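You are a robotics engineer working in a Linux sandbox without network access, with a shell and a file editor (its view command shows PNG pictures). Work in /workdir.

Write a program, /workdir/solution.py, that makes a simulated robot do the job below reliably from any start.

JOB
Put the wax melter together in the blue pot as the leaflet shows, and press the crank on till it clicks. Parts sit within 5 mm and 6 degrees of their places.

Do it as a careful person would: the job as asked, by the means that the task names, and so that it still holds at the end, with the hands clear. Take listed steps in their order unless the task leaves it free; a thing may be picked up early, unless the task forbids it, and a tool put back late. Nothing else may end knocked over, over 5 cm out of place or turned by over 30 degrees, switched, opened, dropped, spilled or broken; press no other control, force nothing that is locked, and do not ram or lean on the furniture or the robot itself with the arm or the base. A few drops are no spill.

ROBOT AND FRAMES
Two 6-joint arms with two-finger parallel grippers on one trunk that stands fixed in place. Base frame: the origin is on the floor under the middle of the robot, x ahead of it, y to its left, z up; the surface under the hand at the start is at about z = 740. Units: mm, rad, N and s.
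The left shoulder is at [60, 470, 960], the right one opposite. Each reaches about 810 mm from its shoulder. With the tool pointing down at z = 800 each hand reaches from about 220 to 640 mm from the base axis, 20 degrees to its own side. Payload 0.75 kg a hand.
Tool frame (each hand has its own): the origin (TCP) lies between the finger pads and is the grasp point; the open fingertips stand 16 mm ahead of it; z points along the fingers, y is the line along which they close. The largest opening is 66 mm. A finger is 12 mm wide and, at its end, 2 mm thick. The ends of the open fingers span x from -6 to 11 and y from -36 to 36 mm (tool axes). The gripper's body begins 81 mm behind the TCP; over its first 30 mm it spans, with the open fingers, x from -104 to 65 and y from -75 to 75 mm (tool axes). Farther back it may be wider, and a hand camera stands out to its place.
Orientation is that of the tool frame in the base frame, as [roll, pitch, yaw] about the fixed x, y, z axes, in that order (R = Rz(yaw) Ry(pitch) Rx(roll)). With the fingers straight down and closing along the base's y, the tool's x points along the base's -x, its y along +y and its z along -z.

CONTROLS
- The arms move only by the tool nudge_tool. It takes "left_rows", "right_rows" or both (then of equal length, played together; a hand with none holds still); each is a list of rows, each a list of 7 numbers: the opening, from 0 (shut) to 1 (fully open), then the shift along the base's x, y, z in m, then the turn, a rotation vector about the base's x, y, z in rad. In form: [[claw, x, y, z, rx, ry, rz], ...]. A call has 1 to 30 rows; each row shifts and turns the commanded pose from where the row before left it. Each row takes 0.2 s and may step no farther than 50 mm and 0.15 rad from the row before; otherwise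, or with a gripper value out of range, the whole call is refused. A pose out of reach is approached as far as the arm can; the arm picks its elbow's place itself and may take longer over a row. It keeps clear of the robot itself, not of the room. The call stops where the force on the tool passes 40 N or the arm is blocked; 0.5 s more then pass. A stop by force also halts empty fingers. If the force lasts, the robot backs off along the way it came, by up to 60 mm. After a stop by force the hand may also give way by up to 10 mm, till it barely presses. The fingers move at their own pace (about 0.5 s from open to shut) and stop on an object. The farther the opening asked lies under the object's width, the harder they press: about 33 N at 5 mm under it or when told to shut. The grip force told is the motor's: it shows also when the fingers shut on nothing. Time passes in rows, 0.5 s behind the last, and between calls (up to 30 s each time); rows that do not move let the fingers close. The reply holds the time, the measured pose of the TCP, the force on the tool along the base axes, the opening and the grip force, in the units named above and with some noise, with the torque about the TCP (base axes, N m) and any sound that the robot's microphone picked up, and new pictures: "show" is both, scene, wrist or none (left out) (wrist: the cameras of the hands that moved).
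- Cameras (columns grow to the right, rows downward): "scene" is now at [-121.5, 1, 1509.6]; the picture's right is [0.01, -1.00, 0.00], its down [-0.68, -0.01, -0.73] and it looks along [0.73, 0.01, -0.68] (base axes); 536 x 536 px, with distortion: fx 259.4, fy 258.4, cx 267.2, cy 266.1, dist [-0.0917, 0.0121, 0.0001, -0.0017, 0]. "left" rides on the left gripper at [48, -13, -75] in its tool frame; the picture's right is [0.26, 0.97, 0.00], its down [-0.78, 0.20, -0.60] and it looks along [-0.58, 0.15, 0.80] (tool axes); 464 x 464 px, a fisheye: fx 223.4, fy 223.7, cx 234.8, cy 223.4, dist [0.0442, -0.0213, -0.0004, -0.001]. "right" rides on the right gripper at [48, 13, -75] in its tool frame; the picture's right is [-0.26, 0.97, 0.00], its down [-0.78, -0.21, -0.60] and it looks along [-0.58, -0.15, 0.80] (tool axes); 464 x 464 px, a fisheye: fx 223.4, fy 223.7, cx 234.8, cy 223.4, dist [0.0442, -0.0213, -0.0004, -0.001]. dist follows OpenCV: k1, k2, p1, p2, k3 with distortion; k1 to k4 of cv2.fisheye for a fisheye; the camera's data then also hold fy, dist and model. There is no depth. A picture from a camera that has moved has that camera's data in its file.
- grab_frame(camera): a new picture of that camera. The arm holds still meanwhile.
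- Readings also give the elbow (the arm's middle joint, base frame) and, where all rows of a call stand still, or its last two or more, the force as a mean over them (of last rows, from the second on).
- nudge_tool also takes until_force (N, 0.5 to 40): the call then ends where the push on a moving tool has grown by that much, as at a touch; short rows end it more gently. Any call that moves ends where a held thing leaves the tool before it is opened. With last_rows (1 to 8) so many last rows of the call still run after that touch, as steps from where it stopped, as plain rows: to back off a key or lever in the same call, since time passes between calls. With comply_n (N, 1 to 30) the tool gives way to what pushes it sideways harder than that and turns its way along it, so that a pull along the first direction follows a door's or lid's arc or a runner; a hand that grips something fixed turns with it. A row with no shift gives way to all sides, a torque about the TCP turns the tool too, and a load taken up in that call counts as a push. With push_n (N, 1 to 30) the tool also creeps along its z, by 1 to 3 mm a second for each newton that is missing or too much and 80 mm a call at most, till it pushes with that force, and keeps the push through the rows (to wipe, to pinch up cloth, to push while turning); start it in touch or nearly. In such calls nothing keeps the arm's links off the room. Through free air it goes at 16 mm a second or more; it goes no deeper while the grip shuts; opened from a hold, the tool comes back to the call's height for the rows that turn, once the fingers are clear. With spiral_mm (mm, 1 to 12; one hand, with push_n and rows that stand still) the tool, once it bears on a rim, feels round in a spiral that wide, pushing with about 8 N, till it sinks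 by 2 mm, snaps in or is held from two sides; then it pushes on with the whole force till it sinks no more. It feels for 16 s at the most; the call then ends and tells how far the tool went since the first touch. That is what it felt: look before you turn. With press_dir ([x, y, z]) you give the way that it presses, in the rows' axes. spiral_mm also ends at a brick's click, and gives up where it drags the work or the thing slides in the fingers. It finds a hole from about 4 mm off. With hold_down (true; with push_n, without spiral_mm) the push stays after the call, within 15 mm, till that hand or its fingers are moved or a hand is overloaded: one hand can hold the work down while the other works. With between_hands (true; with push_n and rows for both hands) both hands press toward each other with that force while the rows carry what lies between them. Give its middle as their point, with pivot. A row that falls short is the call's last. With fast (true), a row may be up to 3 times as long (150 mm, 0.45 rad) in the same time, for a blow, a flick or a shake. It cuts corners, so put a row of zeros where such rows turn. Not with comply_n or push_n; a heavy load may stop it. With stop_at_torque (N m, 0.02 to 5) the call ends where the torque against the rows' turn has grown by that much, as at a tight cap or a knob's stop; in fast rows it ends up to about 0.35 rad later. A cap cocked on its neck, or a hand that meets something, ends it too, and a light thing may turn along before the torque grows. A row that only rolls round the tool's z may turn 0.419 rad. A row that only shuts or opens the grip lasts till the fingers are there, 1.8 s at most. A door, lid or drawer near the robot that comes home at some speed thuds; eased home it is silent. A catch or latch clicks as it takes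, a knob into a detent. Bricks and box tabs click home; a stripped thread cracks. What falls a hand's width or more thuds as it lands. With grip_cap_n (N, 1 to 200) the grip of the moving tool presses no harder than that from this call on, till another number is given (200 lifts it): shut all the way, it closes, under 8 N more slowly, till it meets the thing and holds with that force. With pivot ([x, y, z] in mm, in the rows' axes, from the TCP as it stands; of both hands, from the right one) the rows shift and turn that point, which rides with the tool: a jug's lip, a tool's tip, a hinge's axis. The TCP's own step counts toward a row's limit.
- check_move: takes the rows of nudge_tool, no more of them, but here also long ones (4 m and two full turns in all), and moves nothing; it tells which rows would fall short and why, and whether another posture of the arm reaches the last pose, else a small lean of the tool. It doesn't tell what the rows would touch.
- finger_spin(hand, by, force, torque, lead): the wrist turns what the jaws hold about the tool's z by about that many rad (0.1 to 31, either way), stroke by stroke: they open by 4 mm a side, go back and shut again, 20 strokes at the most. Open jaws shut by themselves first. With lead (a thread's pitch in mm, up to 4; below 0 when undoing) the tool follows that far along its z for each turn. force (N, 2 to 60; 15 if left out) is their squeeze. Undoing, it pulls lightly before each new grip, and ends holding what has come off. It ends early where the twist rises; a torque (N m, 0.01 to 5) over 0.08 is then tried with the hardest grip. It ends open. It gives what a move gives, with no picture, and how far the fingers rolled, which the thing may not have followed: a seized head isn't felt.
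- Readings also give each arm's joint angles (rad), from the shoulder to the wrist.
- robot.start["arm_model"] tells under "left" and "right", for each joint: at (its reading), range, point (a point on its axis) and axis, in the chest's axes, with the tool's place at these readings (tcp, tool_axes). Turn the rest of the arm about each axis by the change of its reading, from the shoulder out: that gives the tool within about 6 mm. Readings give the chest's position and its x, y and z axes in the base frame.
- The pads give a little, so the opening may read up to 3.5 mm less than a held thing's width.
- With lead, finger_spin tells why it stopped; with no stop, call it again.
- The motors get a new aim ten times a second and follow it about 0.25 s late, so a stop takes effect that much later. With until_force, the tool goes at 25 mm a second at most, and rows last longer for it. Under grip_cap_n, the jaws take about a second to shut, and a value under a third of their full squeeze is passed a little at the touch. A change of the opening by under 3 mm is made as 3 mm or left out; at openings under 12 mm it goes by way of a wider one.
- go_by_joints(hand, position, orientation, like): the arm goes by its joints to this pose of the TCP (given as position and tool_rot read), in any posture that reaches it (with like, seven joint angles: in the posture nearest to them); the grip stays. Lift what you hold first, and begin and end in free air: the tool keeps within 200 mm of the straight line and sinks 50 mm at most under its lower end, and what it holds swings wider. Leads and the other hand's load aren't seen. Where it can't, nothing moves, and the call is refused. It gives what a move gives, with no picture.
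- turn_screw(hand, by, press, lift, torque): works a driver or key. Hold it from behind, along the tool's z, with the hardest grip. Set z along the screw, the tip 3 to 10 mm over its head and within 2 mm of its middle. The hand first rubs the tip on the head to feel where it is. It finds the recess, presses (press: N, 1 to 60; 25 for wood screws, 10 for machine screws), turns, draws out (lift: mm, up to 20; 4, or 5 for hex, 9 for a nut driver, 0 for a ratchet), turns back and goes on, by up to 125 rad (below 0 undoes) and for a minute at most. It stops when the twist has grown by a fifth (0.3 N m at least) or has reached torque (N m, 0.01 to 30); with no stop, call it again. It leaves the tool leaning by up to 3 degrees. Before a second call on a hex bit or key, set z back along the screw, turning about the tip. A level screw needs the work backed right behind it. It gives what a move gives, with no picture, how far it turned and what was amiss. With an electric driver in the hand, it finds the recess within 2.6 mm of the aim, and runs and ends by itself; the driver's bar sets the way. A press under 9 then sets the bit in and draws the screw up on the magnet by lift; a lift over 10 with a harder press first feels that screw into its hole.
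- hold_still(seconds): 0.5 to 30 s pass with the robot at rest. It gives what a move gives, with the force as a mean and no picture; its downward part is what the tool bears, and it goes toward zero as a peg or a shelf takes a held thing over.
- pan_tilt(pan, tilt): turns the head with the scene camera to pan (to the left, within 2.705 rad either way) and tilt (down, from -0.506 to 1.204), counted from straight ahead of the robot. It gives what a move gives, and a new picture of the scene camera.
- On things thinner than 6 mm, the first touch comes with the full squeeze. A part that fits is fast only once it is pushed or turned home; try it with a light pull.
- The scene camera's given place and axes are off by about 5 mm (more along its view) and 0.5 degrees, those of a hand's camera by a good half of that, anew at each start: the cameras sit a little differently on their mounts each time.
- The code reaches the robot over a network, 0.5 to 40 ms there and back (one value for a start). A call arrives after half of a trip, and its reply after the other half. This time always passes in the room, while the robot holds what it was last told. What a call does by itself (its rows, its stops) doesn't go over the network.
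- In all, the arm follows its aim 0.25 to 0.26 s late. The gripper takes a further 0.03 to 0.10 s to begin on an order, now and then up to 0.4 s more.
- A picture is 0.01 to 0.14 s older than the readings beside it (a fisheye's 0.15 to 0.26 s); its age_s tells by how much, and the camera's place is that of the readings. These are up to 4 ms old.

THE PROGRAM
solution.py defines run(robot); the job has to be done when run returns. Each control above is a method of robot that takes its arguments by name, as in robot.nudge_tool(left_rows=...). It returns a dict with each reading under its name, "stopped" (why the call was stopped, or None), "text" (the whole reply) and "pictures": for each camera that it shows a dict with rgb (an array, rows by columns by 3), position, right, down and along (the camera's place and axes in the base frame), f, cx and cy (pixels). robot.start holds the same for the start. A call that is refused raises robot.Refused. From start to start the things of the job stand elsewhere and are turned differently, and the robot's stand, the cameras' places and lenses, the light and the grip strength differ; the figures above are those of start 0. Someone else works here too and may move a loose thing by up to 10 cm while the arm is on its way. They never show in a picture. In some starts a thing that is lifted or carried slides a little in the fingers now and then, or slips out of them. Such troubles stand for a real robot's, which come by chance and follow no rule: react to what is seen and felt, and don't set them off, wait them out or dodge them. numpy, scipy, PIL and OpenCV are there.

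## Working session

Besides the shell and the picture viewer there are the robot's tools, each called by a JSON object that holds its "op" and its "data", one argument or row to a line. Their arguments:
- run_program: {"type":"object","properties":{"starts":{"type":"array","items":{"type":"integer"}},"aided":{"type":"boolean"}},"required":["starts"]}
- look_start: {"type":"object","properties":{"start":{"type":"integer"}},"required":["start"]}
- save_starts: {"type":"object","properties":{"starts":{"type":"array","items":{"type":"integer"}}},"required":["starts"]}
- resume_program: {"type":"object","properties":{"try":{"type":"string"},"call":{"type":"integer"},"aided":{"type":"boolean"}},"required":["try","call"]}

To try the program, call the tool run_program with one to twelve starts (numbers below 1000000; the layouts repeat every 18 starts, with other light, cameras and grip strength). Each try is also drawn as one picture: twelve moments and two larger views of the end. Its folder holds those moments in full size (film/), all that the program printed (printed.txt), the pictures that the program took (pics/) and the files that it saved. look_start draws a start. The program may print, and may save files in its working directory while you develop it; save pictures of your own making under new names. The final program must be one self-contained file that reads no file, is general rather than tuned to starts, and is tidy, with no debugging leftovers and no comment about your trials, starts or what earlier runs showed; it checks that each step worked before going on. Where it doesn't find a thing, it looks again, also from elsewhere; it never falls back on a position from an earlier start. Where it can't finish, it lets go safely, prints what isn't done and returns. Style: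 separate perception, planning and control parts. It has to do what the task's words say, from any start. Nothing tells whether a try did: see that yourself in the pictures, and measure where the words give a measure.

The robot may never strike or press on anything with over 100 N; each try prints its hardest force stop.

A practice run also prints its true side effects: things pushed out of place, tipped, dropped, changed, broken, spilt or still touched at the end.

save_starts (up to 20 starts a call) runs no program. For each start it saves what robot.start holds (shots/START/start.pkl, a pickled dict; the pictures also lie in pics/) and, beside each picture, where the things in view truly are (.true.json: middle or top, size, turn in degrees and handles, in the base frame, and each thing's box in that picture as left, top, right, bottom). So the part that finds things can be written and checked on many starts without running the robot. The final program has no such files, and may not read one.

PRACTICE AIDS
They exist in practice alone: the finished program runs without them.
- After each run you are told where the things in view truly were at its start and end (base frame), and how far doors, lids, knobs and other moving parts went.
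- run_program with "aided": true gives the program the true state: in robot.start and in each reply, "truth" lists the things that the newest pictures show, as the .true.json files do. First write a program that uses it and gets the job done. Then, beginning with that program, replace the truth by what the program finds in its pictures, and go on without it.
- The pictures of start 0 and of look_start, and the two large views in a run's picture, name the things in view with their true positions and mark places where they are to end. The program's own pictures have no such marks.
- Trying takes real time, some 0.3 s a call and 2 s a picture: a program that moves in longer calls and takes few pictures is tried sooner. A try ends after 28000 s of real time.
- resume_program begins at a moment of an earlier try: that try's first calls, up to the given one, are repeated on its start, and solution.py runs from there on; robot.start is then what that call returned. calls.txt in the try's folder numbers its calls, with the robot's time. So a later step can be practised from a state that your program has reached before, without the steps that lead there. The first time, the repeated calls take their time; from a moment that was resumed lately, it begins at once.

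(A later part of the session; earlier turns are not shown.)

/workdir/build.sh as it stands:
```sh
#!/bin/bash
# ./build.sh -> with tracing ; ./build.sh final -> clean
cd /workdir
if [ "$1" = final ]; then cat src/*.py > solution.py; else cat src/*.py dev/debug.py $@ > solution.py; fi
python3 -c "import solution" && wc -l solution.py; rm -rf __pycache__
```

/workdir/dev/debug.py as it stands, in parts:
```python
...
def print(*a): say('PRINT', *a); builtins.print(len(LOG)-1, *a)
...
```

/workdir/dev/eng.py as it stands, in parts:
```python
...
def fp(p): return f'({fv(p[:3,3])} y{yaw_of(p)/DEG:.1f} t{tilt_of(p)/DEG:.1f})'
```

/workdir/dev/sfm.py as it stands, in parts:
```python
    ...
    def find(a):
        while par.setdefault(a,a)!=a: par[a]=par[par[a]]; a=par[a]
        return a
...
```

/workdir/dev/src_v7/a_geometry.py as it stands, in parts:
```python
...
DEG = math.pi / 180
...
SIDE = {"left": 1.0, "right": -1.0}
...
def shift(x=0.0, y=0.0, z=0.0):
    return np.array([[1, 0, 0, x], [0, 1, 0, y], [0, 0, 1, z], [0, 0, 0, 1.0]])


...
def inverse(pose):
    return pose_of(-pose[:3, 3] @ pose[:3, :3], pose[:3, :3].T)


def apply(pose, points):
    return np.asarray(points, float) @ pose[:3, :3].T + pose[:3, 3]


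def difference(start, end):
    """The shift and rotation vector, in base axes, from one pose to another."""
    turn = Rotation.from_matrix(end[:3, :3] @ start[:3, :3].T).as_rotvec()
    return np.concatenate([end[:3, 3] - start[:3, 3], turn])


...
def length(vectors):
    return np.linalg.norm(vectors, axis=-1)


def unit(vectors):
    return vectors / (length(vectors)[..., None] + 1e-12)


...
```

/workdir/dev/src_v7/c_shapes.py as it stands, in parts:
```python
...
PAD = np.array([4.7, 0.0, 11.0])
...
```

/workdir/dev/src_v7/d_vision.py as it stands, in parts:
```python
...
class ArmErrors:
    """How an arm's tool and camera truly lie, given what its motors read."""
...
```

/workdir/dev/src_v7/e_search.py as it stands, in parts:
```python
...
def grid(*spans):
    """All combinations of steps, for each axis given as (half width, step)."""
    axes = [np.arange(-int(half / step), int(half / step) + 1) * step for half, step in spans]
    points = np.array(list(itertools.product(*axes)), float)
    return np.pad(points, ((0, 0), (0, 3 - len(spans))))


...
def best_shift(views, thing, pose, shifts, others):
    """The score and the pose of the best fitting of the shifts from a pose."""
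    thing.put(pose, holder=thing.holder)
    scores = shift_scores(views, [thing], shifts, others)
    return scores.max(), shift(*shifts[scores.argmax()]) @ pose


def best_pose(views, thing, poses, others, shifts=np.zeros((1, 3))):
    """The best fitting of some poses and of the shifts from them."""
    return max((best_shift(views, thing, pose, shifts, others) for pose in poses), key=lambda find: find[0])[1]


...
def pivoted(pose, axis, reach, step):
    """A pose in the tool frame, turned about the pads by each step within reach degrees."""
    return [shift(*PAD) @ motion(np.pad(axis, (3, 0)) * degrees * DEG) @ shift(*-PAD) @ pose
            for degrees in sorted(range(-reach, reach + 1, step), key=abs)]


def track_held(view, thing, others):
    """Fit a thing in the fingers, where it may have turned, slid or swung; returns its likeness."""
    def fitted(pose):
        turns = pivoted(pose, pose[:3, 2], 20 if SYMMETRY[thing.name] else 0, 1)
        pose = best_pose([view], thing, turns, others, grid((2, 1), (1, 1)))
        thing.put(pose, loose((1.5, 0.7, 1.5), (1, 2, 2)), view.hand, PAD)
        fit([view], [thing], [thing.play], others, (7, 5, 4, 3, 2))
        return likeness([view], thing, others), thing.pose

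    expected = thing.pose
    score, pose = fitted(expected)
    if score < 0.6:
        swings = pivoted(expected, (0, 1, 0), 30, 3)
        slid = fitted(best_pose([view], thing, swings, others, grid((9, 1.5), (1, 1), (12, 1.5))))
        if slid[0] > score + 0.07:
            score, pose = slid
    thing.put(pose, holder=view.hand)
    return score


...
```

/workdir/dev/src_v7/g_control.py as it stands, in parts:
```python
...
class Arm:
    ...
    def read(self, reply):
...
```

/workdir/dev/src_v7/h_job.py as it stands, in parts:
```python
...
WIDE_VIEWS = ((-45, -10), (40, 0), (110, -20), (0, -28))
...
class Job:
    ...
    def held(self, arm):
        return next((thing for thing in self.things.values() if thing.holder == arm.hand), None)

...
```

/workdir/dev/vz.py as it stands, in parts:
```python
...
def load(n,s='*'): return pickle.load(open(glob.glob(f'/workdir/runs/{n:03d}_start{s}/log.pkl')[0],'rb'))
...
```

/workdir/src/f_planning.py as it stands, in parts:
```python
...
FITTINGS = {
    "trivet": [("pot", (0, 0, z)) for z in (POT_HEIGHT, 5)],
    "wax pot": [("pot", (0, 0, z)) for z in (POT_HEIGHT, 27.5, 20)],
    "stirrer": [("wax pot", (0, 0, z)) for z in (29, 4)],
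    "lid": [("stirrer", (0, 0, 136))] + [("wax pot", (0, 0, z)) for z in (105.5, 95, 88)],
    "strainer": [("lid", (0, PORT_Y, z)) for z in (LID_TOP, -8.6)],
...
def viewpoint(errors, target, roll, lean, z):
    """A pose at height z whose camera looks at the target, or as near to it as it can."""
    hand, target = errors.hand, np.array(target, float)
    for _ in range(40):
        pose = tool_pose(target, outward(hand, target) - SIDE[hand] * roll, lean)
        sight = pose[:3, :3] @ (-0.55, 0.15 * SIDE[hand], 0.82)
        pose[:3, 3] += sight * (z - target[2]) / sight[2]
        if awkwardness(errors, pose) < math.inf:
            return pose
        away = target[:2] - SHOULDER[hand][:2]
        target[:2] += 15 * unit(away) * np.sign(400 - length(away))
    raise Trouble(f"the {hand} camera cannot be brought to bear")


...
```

```bash
cd /workdir/dev && cat > t34.py <<'E'
from eng import *
R=pickle.load(open('/tmp/held.pkl','rb'))
def old(C):
    if C[0][2]>=.6: return C[0]
    s=max(C[1:],key=lambda c:c[1]); return s if s[2]>C[0][2]+.07 else C[0]
def new(bonus,pen,step=3,thr=9):
    def f(C):
        if C[0][2]>=thr: return C[0]
        return max([c for c in C if c[0] is None or c[0]%step==0],key=lambda c:c[2]+(bonus if c[0] is None else -pen*abs(c[0])))
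    return f
def new2(bonus,pen,k,step=3):
    def f(C): return max([c for c in C if c[0] is None or c[0]%step==0],key=lambda c:c[2]*(c[4]/C[0][4])**k+(bonus if c[0] is None else -pen*abs(c[0])))
    return f
rules={'old':old,'n.02':new(.02,.001),'n.04':new(.04,.001),'n.02/6':new(.02,.001,6),'n0':new(0,.002),'k.3':new2(.02,.001,.3)}
print(' '*24,*[f'{k:>22}' for k in rules])
for name in FITTINGS:
    print(name,'time',np.mean([r[-1] for r in R if r[2]==name]).round(1))
    for pert in [(0,0),(4,2),(7,-2),(10,2),(3,8),(3,-8),(5,14)]:
        row=[]
        for k,f in rules.items():
            E=[]
            for r in R:
                if r[2]==name and r[3]==pert:
                    p=f(r[7])[-1]; d=difference(r[6]@r[4],r[6]@p); E.append((length(d[:2]),abs(d[2])))
            E=np.array(E); row.append(f'{E[:,0].mean():5.1f}/{E[:,0].max():4.1f} z{E[:,1].mean():4.1f}/{E[:,1].max():4.1f} ')
        print(f'{str(pert):>24}',*row)
E
python3 t34.py
```

```text
                                            old                   n.02                   n.04                 n.02/6                     n0                    k.3
trivet time 3.9
                  (0, 0)   0.0/ 0.1 z 0.0/ 0.0    0.0/ 0.1 z 0.0/ 0.0    0.0/ 0.1 z 0.0/ 0.0    0.0/ 0.1 z 0.0/ 0.0    0.0/ 0.1 z 0.0/ 0.0    0.0/ 0.1 z 0.0/ 0.0 
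                  (4, 2)   0.7/ 4.2 z 0.3/ 1.9    0.0/ 0.1 z 0.0/ 0.0    0.0/ 0.1 z 0.0/ 0.0    0.0/ 0.1 z 0.0/ 0.0    0.1/ 0.6 z 0.0/ 0.1    0.0/ 0.1 z 0.0/ 0.0 
                 (7, -2)   0.2/ 1.0 z 0.2/ 1.8    0.1/ 0.7 z 0.0/ 0.1    0.1/ 0.7 z 0.0/ 0.1    0.1/ 0.1 z 0.0/ 0.0    0.1/ 0.1 z 0.0/ 0.0    0.1/ 0.7 z 0.0/ 0.1 
                 (10, 2)   0.7/ 5.3 z 0.1/ 0.4    0.1/ 0.5 z 0.0/ 0.1    0.1/ 0.5 z 0.0/ 0.1    0.1/ 0.1 z 0.0/ 0.0    0.1/ 0.5 z 0.0/ 0.1    0.1/ 0.5 z 0.0/ 0.1 
                  (3, 8)   0.4/ 2.5 z 0.0/ 0.1    0.2/ 0.5 z 0.0/ 0.1    0.2/ 0.5 z 0.0/ 0.1    0.1/ 0.3 z 0.0/ 0.1    0.2/ 0.5 z 0.0/ 0.1    0.2/ 0.5 z 0.0/ 0.1 
                 (3, -8)   0.0/ 0.1 z 0.0/ 0.0    0.2/ 0.3 z 0.0/ 0.1    0.2/ 0.3 z 0.0/ 0.1    0.1/ 0.3 z 0.0/ 0.1    0.2/ 0.3 z 0.0/ 0.1    0.2/ 0.3 z 0.0/ 0.1 
                 (5, 14)   0.5/ 3.5 z 0.1/ 0.4    0.2/ 0.4 z 0.0/ 0.1    0.2/ 0.4 z 0.0/ 0.1    0.1/ 0.3 z 0.0/ 0.1    0.2/ 0.4 z 0.0/ 0.1    0.2/ 0.4 z 0.0/ 0.1 
wax pot time 1.3
                  (0, 0)   0.2/ 1.3 z 0.3/ 1.9    0.2/ 1.3 z 0.3/ 1.9    0.2/ 1.3 z 0.3/ 1.9    0.2/ 1.3 z 0.3/ 1.9    0.2/ 1.3 z 0.3/ 1.9    0.2/ 1.3 z 0.3/ 1.9 
                  (4, 2)   0.2/ 1.4 z 0.3/ 2.1    0.2/ 1.4 z 0.3/ 2.1    0.2/ 1.4 z 0.3/ 2.1    0.2/ 1.4 z 0.3/ 2.1    0.2/ 1.4 z 0.3/ 2.1    0.2/ 1.4 z 0.3/ 2.1 
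                 (7, -2)   0.4/ 1.8 z 0.6/ 2.0    0.2/ 1.4 z 0.3/ 1.9    0.2/ 1.4 z 0.3/ 1.9    0.2/ 1.4 z 0.3/ 2.0    0.2/ 1.4 z 0.3/ 2.0    0.2/ 1.4 z 0.3/ 1.9 
                 (10, 2)   0.4/ 1.5 z 0.4/ 2.0    0.2/ 1.4 z 0.3/ 2.0    0.2/ 1.4 z 0.3/ 2.0    0.2/ 1.4 z 0.3/ 2.0    0.2/ 1.4 z 0.3/ 2.0    0.2/ 1.4 z 0.3/ 2.0 
                  (3, 8)   0.3/ 1.4 z 0.4/ 2.0    0.2/ 1.4 z 0.3/ 2.0    0.2/ 1.4 z 0.3/ 2.0    0.2/ 1.4 z 0.3/ 2.0    0.2/ 1.4 z 0.3/ 2.0    0.2/ 1.4 z 0.3/ 2.0 
                 (3, -8)   0.9/ 2.3 z 1.0/ 2.8    0.2/ 1.4 z 0.3/ 2.0    0.2/ 1.4 z 0.3/ 2.0    0.2/ 1.4 z 0.3/ 2.0    0.2/ 1.4 z 0.3/ 2.0    0.2/ 1.4 z 0.3/ 2.0 
                 (5, 14)   0.3/ 1.4 z 0.3/ 2.0    0.2/ 1.4 z 0.3/ 2.0    0.2/ 1.4 z 0.3/ 2.0    0.2/ 1.4 z 0.3/ 2.0    0.2/ 1.4 z 0.3/ 2.0    0.2/ 1.4 z 0.3/ 2.0 
stirrer time 3.9
                  (0, 0)   0.4/ 2.4 z 0.8/ 1.7    0.4/ 2.4 z 1.3/ 4.9    0.4/ 2.4 z 0.9/ 3.0    0.4/ 2.4 z 0.9/ 3.0    0.8/ 4.2 z 2.6/10.8    0.4/ 2.4 z 1.3/ 4.9 
                  (4, 2)   1.1/ 3.3 z 3.1/ 5.1    1.5/ 3.3 z 4.0/ 7.5    1.2/ 3.3 z 3.5/ 7.5    1.5/ 3.3 z 4.0/ 7.5    1.5/ 3.3 z 4.8/ 7.9    1.5/ 3.3 z 4.0/ 7.5 
                 (7, -2)   2.5/ 5.0 z 6.5/ 8.8    1.1/ 5.2 z 3.0/ 6.9    1.4/ 5.2 z 4.0/ 8.2    1.5/ 5.2 z 3.6/ 8.1    1.1/ 5.2 z 3.0/ 6.9    1.0/ 2.9 z 2.9/ 6.9 
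                 (10, 2)   1.7/ 2.8 z 8.9/10.8    1.3/ 3.8 z 2.5/ 9.0    1.2/ 3.8 z 3.2/ 9.0    1.6/ 5.1 z 3.9/ 9.4    1.5/ 3.8 z 1.8/ 7.8    1.3/ 3.8 z 2.5/ 9.0 
                  (3, 8)   4.3/11.9 z 3.9/ 9.3    2.0/ 9.7 z 3.4/ 5.9    2.0/ 9.7 z 3.4/ 5.9    2.4/ 9.7 z 5.5/10.8    1.3/ 5.2 z 3.4/ 5.9    1.3/ 5.2 z 3.4/ 5.9 
                 (3, -8)   3.5/10.3 z 4.2/ 6.9    1.3/ 3.7 z 5.1/ 7.8    1.3/ 3.7 z 5.1/ 7.8    1.2/ 2.8 z 4.9/ 7.0    1.4/ 3.7 z 5.6/ 7.8    1.2/ 3.7 z 4.7/ 7.8 
                 (5, 14)   8.6/32.0 z 4.3/ 9.4    1.0/ 5.7 z 3.4/ 9.1    1.0/ 5.7 z 3.4/ 9.1    1.9/ 5.7 z 4.4/ 6.5    1.0/ 5.7 z 3.4/ 9.1    0.7/ 3.7 z 3.0/ 6.4 
lid time 7.9
                  (0, 0)   0.0/ 0.0 z 0.0/ 0.0    0.0/ 0.0 z 0.0/ 0.0    0.0/ 0.0 z 0.0/ 0.0    0.0/ 0.0 z 0.0/ 0.0    0.0/ 0.0 z 0.0/ 0.0    0.0/ 0.0 z 0.0/ 0.0 
                  (4, 2)   0.0/ 0.0 z 0.0/ 0.0    0.0/ 0.0 z 0.0/ 0.0    0.0/ 0.0 z 0.0/ 0.0    0.0/ 0.0 z 0.0/ 0.0    0.0/ 0.0 z 0.0/ 0.0    0.0/ 0.0 z 0.0/ 0.0 
                 (7, -2)   0.0/ 0.0 z 0.0/ 0.0    0.0/ 0.0 z 0.0/ 0.0    0.0/ 0.0 z 0.0/ 0.0    0.0/ 0.0 z 0.0/ 0.0    0.0/ 0.0 z 0.0/ 0.0    0.0/ 0.0 z 0.0/ 0.0 
                 (10, 2)   0.3/ 2.0 z 1.3/10.6    1.2/ 9.9 z 0.1/ 1.0    1.2/ 9.9 z 0.1/ 1.0    1.2/ 9.9 z 0.1/ 1.0    1.2/ 9.9 z 0.1/ 1.0    1.2/ 9.9 z 0.1/ 1.0 
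                  (3, 8)   0.1/ 0.4 z 0.2/ 1.3    0.0/ 0.1 z 0.1/ 0.2    0.0/ 0.1 z 0.1/ 0.2    0.0/ 0.1 z 0.1/ 0.2    0.0/ 0.0 z 0.0/ 0.1    0.0/ 0.1 z 0.1/ 0.2 
                 (3, -8)   0.0/ 0.0 z 0.0/ 0.0    0.0/ 0.0 z 0.0/ 0.1    0.0/ 0.0 z 0.0/ 0.1    0.0/ 0.0 z 0.0/ 0.1    0.0/ 0.0 z 0.0/ 0.1    0.0/ 0.0 z 0.0/ 0.1 
                 (5, 14)   0.0/ 0.0 z 0.0/ 0.0    0.0/ 0.0 z 0.0/ 0.0    0.0/ 0.0 z 0.0/ 0.0    0.0/ 0.0 z 0.0/ 0.0    0.0/ 0.0 z 0.0/ 0.0    0.0/ 0.0 z 0.0/ 0.0 
strainer time 1.2
                  (0, 0)   0.1/ 0.1 z 0.0/ 0.1    0.1/ 0.1 z 0.0/ 0.1    0.1/ 0.1 z 0.0/ 0.1    0.1/ 0.1 z 0.0/ 0.1    0.1/ 0.2 z 0.1/ 0.1    0.1/ 0.1 z 0.0/ 0.1 
                  (4, 2)   0.7/ 2.7 z 1.3/ 6.9    0.2/ 0.4 z 0.1/ 0.3    0.2/ 0.4 z 0.1/ 0.3    0.2/ 0.4 z 0.2/ 0.3    0.2/ 0.4 z 0.1/ 0.3    0.2/ 0.4 z 0.1/ 0.3 
                 (7, -2)   0.3/ 0.6 z 0.2/ 0.4    0.4/ 0.8 z 0.2/ 0.4    0.4/ 0.8 z 0.2/ 0.4    0.3/ 0.6 z 0.2/ 0.4    0.3/ 0.6 z 0.2/ 0.4    0.4/ 0.8 z 0.2/ 0.4 
                 (10, 2)   1.3/ 7.9 z 0.1/ 0.2    0.3/ 0.6 z 0.1/ 0.3    0.3/ 0.6 z 0.1/ 0.3    0.3/ 0.5 z 0.2/ 0.3    0.2/ 0.5 z 0.1/ 0.2    0.2/ 0.4 z 0.1/ 0.3 
                  (3, 8)   0.7/ 3.4 z 0.8/ 5.4    0.3/ 0.6 z 0.1/ 0.3    0.3/ 0.6 z 0.1/ 0.3    0.3/ 0.6 z 0.1/ 0.3    0.4/ 0.9 z 0.2/ 0.4    0.3/ 0.6 z 0.1/ 0.3 
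                 (3, -8)   0.5/ 0.7 z 0.3/ 0.4    0.5/ 0.7 z 0.3/ 0.4    0.5/ 0.7 z 0.3/ 0.4    0.5/ 0.7 z 0.3/ 0.4    0.5/ 0.6 z 0.2/ 0.3    0.5/ 0.7 z 0.3/ 0.4 
                 (5, 14)   1.3/ 8.2 z 0.6/ 4.1    0.3/ 0.6 z 0.1/ 0.2    0.3/ 0.6 z 0.1/ 0.2    0.2/ 0.6 z 0.1/ 0.2    0.5/ 0.9 z 0.2/ 0.4    0.3/ 0.6 z 0.1/ 0.2 
stopper time 1.1
                  (0, 0)   0.1/ 0.4 z 0.2/ 0.6    0.1/ 0.2 z 0.2/ 0.3    0.1/ 0.2 z 0.2/ 0.3    0.1/ 0.4 z 0.2/ 0.6    0.2/ 0.4 z 0.2/ 0.6    0.1/ 0.2 z 0.2/ 0.3 
                  (4, 2)   0.6/ 1.1 z 1.0/ 1.9    0.6/ 1.1 z 1.0/ 1.9    0.6/ 1.1 z 1.0/ 1.9    0.6/ 1.1 z 1.0/ 1.9    0.5/ 1.0 z 0.7/ 1.5    0.6/ 1.1 z 1.0/ 1.9 
                 (7, -2)   0.1/ 0.2 z 0.2/ 0.4    0.2/ 0.3 z 0.3/ 0.4    0.2/ 0.3 z 0.3/ 0.4    0.1/ 0.3 z 0.2/ 0.4    0.2/ 0.3 z 0.3/ 0.4    0.2/ 0.3 z 0.3/ 0.4 
                 (10, 2)   0.2/ 0.3 z 0.2/ 0.3    0.5/ 1.6 z 0.6/ 1.9    0.5/ 1.6 z 0.6/ 1.9    0.5/ 1.6 z 0.6/ 1.9    0.3/ 0.8 z 0.3/ 1.2    0.3/ 0.8 z 0.3/ 1.2 
                  (3, 8)   0.6/ 1.4 z 1.2/ 2.6    0.2/ 0.3 z 0.3/ 0.5    0.3/ 1.0 z 0.6/ 2.6    0.3/ 1.0 z 0.6/ 2.6    0.4/ 1.8 z 0.5/ 2.1    0.2/ 0.3 z 0.3/ 0.5 
                 (3, -8)   1.4/ 2.7 z 1.5/ 3.6    0.6/ 2.7 z 0.5/ 1.4    0.6/ 2.7 z 0.5/ 1.4    0.4/ 2.0 z 0.5/ 1.7    0.7/ 2.7 z 0.6/ 1.4    0.6/ 2.7 z 0.5/ 1.4 
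                 (5, 14)   0.6/ 1.7 z 1.4/ 5.0    0.5/ 2.7 z 0.6/ 3.0    0.5/ 2.7 z 0.6/ 3.0    0.5/ 2.6 z 0.4/ 1.2    0.6/ 2.7 z 0.7/ 3.0    0.5/ 2.7 z 0.6/ 3.0 
thermometer time 1.3
                  (0, 0)   0.1/ 0.2 z 0.1/ 0.5    0.1/ 0.2 z 0.1/ 0.5    0.1/ 0.2 z 0.1/ 0.5    0.1/ 0.2 z 0.1/ 0.5    0.5/ 3.4 z 0.3/ 0.9    0.1/ 0.2 z 0.1/ 0.5 
                  (4, 2)   0.4/ 2.4 z 0.5/ 0.9    0.4/ 2.4 z 0.5/ 0.9    0.4/ 2.4 z 0.5/ 0.9    0.4/ 2.4 z 0.5/ 0.9    0.5/ 2.4 z 0.4/ 0.8    0.4/ 2.4 z 0.5/ 0.9 
                 (7, -2)  10.3/28.9 z 2.8/ 6.5    2.5/ 5.7 z 0.7/ 1.5    2.5/ 5.7 z 0.7/ 1.5    2.7/ 5.7 z 0.8/ 1.5    2.5/ 5.7 z 0.7/ 1.5    1.9/ 4.1 z 0.6/ 1.4 
                 (10, 2)  14.5/33.7 z 5.2/11.4    0.8/ 3.3 z 0.4/ 1.3    0.8/ 3.3 z 0.4/ 1.3    1.3/ 3.5 z 0.5/ 1.3    0.8/ 3.3 z 0.4/ 1.3    1.5/ 8.1 z 0.5/ 2.1 
                  (3, 8)   9.9/26.9 z 2.3/ 6.9    1.9/ 7.9 z 0.5/ 1.0    2.6/ 7.9 z 0.6/ 1.4    2.6/ 7.9 z 0.5/ 1.4    1.9/ 7.9 z 0.5/ 1.0    1.9/ 7.9 z 0.5/ 1.0 
                 (3, -8)   8.5/10.9 z 2.4/ 3.6    1.5/ 3.6 z 0.5/ 1.2    2.4/ 8.3 z 0.8/ 3.0    3.5/ 8.3 z 1.0/ 3.0    1.5/ 3.6 z 0.5/ 1.2    2.8/ 8.3 z 0.8/ 3.0 
                 (5, 14)  13.3/31.4 z 4.2/ 8.4    1.5/ 4.3 z 0.5/ 1.0    1.5/ 4.3 z 0.5/ 1.0    2.4/ 9.7 z 0.9/ 4.1    1.2/ 4.3 z 0.4/ 1.0    1.6/ 4.3 z 0.5/ 1.0 
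crank time 7.6
                  (0, 0)   0.2/ 1.0 z 0.2/ 1.7    0.2/ 1.0 z 0.2/ 1.7    0.2/ 1.0 z 0.2/ 1.7    0.2/ 1.0 z 0.2/ 1.7    0.2/ 1.0 z 0.2/ 1.8    0.2/ 1.0 z 0.2/ 1.7 
                  (4, 2)   0.6/ 1.3 z 0.8/ 1.9    0.2/ 0.8 z 0.2/ 0.8    0.4/ 1.1 z 0.5/ 1.5    0.3/ 0.8 z 0.3/ 1.1    0.2/ 0.5 z 0.1/ 0.8    0.2/ 0.8 z 0.2/ 0.8 
                 (7, -2)   1.3/ 4.1 z 2.9/ 8.2    0.5/ 1.5 z 0.5/ 3.6    0.5/ 1.5 z 0.5/ 3.6    0.5/ 1.5 z 0.5/ 3.6    0.5/ 1.5 z 0.5/ 3.6    0.5/ 1.5 z 0.5/ 3.6 
                 (10, 2)   1.6/ 3.1 z 4.8/ 9.7    0.9/ 2.8 z 1.3/ 8.8    1.0/ 3.0 z 1.5/ 8.8    2.7/19.4 z 1.8/ 8.8    1.0/ 2.8 z 0.6/ 2.4    0.9/ 2.8 z 1.3/ 8.8 
                  (3, 8)   0.9/ 2.9 z 0.9/ 2.2    0.1/ 0.3 z 0.1/ 0.3    0.1/ 0.6 z 0.1/ 0.5    0.1/ 0.3 z 0.1/ 0.3    0.1/ 0.1 z 0.1/ 0.2    0.1/ 0.6 z 0.1/ 0.5 
                 (3, -8)   1.1/ 2.7 z 1.2/ 2.4    0.1/ 0.2 z 0.1/ 0.2    0.3/ 2.0 z 0.2/ 1.8    0.1/ 0.4 z 0.1/ 0.6    0.1/ 0.2 z 0.1/ 0.2    0.1/ 0.4 z 0.1/ 0.2 
                 (5, 14)   0.4/ 3.0 z 0.4/ 2.1    0.1/ 0.3 z 0.1/ 0.3    0.1/ 0.3 z 0.1/ 0.3    0.1/ 0.3 z 0.1/ 0.3    0.1/ 0.4 z 0.2/ 0.3    0.1/ 0.3 z 0.1/ 0.3 
```

```bash
cd /workdir/dev && cat > t35.py <<'E'
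from eng import *
R=pickle.load(open('/tmp/held.pkl','rb'))
def old(C,e):
    if C[0][2]>=.6: return C[0]
    s=max(C[1:],key=lambda c:c[1]); return s if s[2]>C[0][2]+.07 else C[0]
def new(pm,pd,px=1):
    def f(C,e):
        pad=shift(*apply(inverse(e),PAD))
        return max(C,key=lambda c:c[2]-length(difference(e@pad,c[-1]@pad)*(pm*px,pm*px,pm,pd/DEG,pd/DEG,0)))
    return f
rules={'old':old,'2/1':new(.002,.001),'4/1':new(.004,.001),'4/2':new(.004,.002),'6/2':new(.006,.002),'4/2x2':new(.004,.002,2)}
print(' '*18,*[f'{k:>22}' for k in rules])
for name in FITTINGS:
    for tag,perts in (('0',[(0,0)]),('sl',[(4,2),(7,-2),(10,2)]),('sw',[(3,8),(3,-8),(5,14)])):
        row=[]
        for k,f in rules.items():
            E=[]
            for r in R:
                if r[2]==name and r[3] in perts:
                    p=f(r[7],r[5])[-1]; d=difference(r[6]@r[4],r[6]@p); E.append((length(d[:2]),abs(d[2])))
            E=np.array(E); row.append(f'{E[:,0].mean():5.1f}/{E[:,0].max():4.1f} z{E[:,1].mean():4.1f}/{E[:,1].max():4.1f} ')
        print(f'{name:>12} {tag:>5}',*row)
E
python3 t35.py
```

```text
                                      old                    2/1                    4/1                    4/2                    6/2                  4/2x2
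      trivet     0   0.0/ 0.1 z 0.0/ 0.0    0.1/ 0.5 z 0.0/ 0.1    0.1/ 0.5 z 0.0/ 0.1    0.1/ 0.5 z 0.0/ 0.1    0.1/ 0.5 z 0.0/ 0.1    0.1/ 0.5 z 0.0/ 0.1 
      trivet    sl   0.6/ 5.3 z 0.2/ 1.9    0.2/ 0.7 z 0.0/ 0.1    0.2/ 0.7 z 0.0/ 0.1    0.2/ 0.7 z 0.0/ 0.1    0.2/ 0.7 z 0.0/ 0.1    0.2/ 0.7 z 0.0/ 0.1 
      trivet    sw   0.3/ 3.5 z 0.0/ 0.4    0.1/ 0.5 z 0.0/ 0.1    0.1/ 0.5 z 0.0/ 0.1    0.1/ 0.5 z 0.0/ 0.1    0.1/ 0.5 z 0.0/ 0.1    0.1/ 0.5 z 0.0/ 0.1 
     wax pot     0   0.2/ 1.3 z 0.3/ 1.9    0.2/ 1.3 z 0.3/ 1.9    0.2/ 1.3 z 0.3/ 1.9    0.2/ 1.3 z 0.3/ 1.9    0.2/ 1.3 z 0.3/ 1.9    0.2/ 1.3 z 0.3/ 1.9 
     wax pot    sl   0.4/ 1.8 z 0.5/ 2.1    0.2/ 1.4 z 0.3/ 2.1    0.2/ 1.4 z 0.3/ 2.1    0.2/ 1.4 z 0.3/ 2.1    0.2/ 1.4 z 0.3/ 2.1    0.2/ 1.4 z 0.3/ 2.1 
     wax pot    sw   0.5/ 2.3 z 0.6/ 2.8    0.2/ 1.4 z 0.3/ 2.0    0.2/ 1.4 z 0.3/ 2.0    0.2/ 1.4 z 0.3/ 2.0    0.2/ 1.4 z 0.3/ 2.0    0.2/ 1.4 z 0.3/ 2.0 
     stirrer     0   0.4/ 2.4 z 0.8/ 1.7    0.4/ 2.4 z 1.3/ 4.9    0.4/ 2.4 z 1.3/ 4.9    0.4/ 2.4 z 1.3/ 4.9    0.4/ 2.4 z 0.9/ 3.0    0.4/ 2.4 z 0.9/ 3.0 
     stirrer    sl   1.8/ 5.0 z 6.2/10.8    1.5/ 5.2 z 3.4/ 9.1    1.3/ 5.2 z 3.6/ 9.1    1.3/ 5.2 z 3.6/ 9.1    1.2/ 5.1 z 3.3/ 9.1    1.5/ 6.0 z 3.4/ 9.1 
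     stirrer    sw   5.5/32.0 z 4.1/ 9.4    1.0/ 5.2 z 3.7/ 9.1    1.1/ 5.2 z 3.4/ 6.6    1.1/ 5.2 z 3.4/ 6.6    1.1/ 5.2 z 3.3/ 6.6    1.1/ 5.2 z 3.5/ 7.8 
         lid     0   0.0/ 0.0 z 0.0/ 0.0    0.0/ 0.0 z 0.0/ 0.1    0.0/ 0.0 z 0.0/ 0.1    0.0/ 0.0 z 0.0/ 0.1    0.0/ 0.0 z 0.0/ 0.1    0.0/ 0.0 z 0.0/ 0.1 
         lid    sl   0.1/ 2.0 z 0.5/10.6    0.4/ 9.9 z 0.1/ 1.0    0.4/ 9.9 z 0.1/ 1.0    0.4/ 9.9 z 0.1/ 1.0    0.4/ 9.9 z 0.1/ 1.0    0.4/ 9.9 z 0.1/ 1.0 
         lid    sw   0.0/ 0.4 z 0.1/ 1.3    0.0/ 0.0 z 0.0/ 0.1    0.0/ 0.0 z 0.0/ 0.1    0.0/ 0.0 z 0.0/ 0.1    0.0/ 0.0 z 0.0/ 0.1    0.0/ 0.0 z 0.0/ 0.1 
    strainer     0   0.1/ 0.1 z 0.0/ 0.1    0.3/ 0.5 z 0.1/ 0.3    0.3/ 0.5 z 0.1/ 0.3    0.3/ 0.5 z 0.1/ 0.3    0.3/ 0.5 z 0.1/ 0.3    0.3/ 0.5 z 0.1/ 0.3 
    strainer    sl   0.8/ 7.9 z 0.5/ 6.9    0.3/ 0.8 z 0.2/ 0.4    0.3/ 0.8 z 0.2/ 0.4    0.3/ 0.8 z 0.2/ 0.4    0.3/ 0.8 z 0.2/ 0.4    0.3/ 0.8 z 0.2/ 0.4 
    strainer    sw   0.8/ 8.2 z 0.6/ 5.4    0.3/ 0.6 z 0.1/ 0.2    0.3/ 0.6 z 0.1/ 0.2    0.3/ 0.6 z 0.1/ 0.2    0.3/ 0.6 z 0.1/ 0.3    0.3/ 0.6 z 0.1/ 0.3 
     stopper     0   0.1/ 0.4 z 0.2/ 0.6    0.2/ 0.6 z 0.2/ 0.8    0.2/ 0.6 z 0.2/ 0.8    0.2/ 0.6 z 0.2/ 0.8    0.2/ 0.6 z 0.2/ 0.8    0.2/ 0.6 z 0.2/ 0.8 
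     stopper    sl   0.3/ 1.1 z 0.5/ 1.9    0.3/ 1.0 z 0.4/ 1.5    0.3/ 1.1 z 0.5/ 1.9    0.3/ 1.1 z 0.5/ 1.9    0.4/ 1.1 z 0.5/ 1.9    0.3/ 1.0 z 0.4/ 1.5 
     stopper    sw   0.9/ 2.7 z 1.4/ 5.0    0.3/ 2.7 z 0.3/ 1.4    0.2/ 0.5 z 0.3/ 0.6    0.3/ 2.7 z 0.3/ 1.4    0.2/ 0.5 z 0.3/ 0.6    0.3/ 2.7 z 0.3/ 1.4 
 thermometer     0   0.1/ 0.2 z 0.1/ 0.5    0.5/ 3.4 z 0.3/ 0.9    0.5/ 3.4 z 0.3/ 0.9    0.5/ 3.4 z 0.3/ 0.9    0.5/ 3.4 z 0.3/ 0.9    0.5/ 3.4 z 0.3/ 0.9 
 thermometer    sl   8.4/33.7 z 2.8/11.4    1.5/ 8.3 z 0.5/ 2.7    1.6/ 8.3 z 0.5/ 2.7    1.6/ 8.3 z 0.5/ 2.7    1.6/ 8.3 z 0.5/ 2.7    1.6/ 8.3 z 0.5/ 2.7 
 thermometer    sw  10.6/31.4 z 2.9/ 8.4    1.6/ 7.9 z 0.5/ 1.2    1.6/ 7.9 z 0.5/ 1.2    1.6/ 7.9 z 0.5/ 1.2    1.8/ 7.9 z 0.5/ 1.2    1.5/ 7.9 z 0.5/ 1.2 
       crank     0   0.2/ 1.0 z 0.2/ 1.7    0.2/ 1.0 z 0.2/ 1.8    0.2/ 1.0 z 0.2/ 1.8    0.2/ 1.0 z 0.2/ 1.8    0.2/ 1.0 z 0.2/ 1.8    0.2/ 1.0 z 0.2/ 1.8 
       crank    sl   1.2/ 4.1 z 2.8/ 9.7    0.6/ 2.8 z 0.4/ 3.6    0.5/ 2.8 z 0.6/ 8.8    0.5/ 2.8 z 0.6/ 8.8    0.5/ 2.8 z 0.6/ 8.8    0.5/ 2.8 z 0.6/ 8.8 
       crank    sw   0.8/ 3.0 z 0.9/ 2.4    0.1/ 0.3 z 0.1/ 0.3    0.1/ 0.3 z 0.1/ 0.3    0.1/ 0.3 z 0.1/ 0.3    0.1/ 0.3 z 0.1/ 0.3    0.1/ 0.3 z 0.1/ 0.3 
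```

```bash
cd /workdir && python3 - <<'E'
p='src/e_search.py'
s=open(p).read()
a='''    expected = thing.pose
    score, pose = fitted(expected)
    if score < 0.6:
        swings = pivoted(expected, (0, 1, 0), 30, 3)
        slid = fitted(best_pose([view], thing, swings, others, grid((9, 1.5), (1, 1), (12, 1.5))))
        if slid[0] > score + 0.07:
            score, pose = slid
'''
b='''    expected, slides = thing.pose, grid((9, 1.5), (1, 1), (12, 1.5))
    score, pose = fitted(expected)
    starts = [best_shift([view], thing, swung, slides, others)[1] for swung in pivoted(expected, (0, 1, 0), 30, 3)]
    slid = max(map(fitted, starts), key=lambda find: find[0])
    if slid[0] > score + 0.025:
        score, pose = slid
'''
assert s.count(a)==1; open(p,'w').write(s.replace(a,b))
p='src/f_planning.py'
s=open(p).read()
a='''        target[:2] += 15 * unit(away) * np.sign(400 - length(away))
'''
b=a+'''        if abs(400 - length(away)) < 15:
            target[1] -= 15 * SIDE[hand]
'''
assert s.count(a)==1; open(p,'w').write(s.replace(a,b))
E
cd dev && cat > t36.py <<'E'
from eng import *
bad=0;n=0
for h in SIDE:
    E=ArmErrors(h)
    for x in range(250,620,60):
        for y in range(0,700,60):
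            for r,l in WIDE_VIEWS:
                n+=1
                try: p=viewpoint(E,(x,y*SIDE[h],744),r*DEG,l*DEG,965)
                except Trouble: bad+=1; print(h,x,y,r)
print(bad,n)
for r,l in WIDE_VIEWS: print(fp(viewpoint(ArmErrors('right'),(391,-655,744),r*DEG,l*DEG,965)))
E
python3 t36.py | tail; cd .. && ./build.sh
```

```text
0 672
(399.7,-551.0,965.0 y105.8 t170.0)
(295.9,-581.8,965.0 y-151.1 t180.0)
(364.4,-683.8,965.0 y-95.3 t160.0)
(387.7,-614.5,965.0 y150.8 t152.0)
2100 solution.py
```

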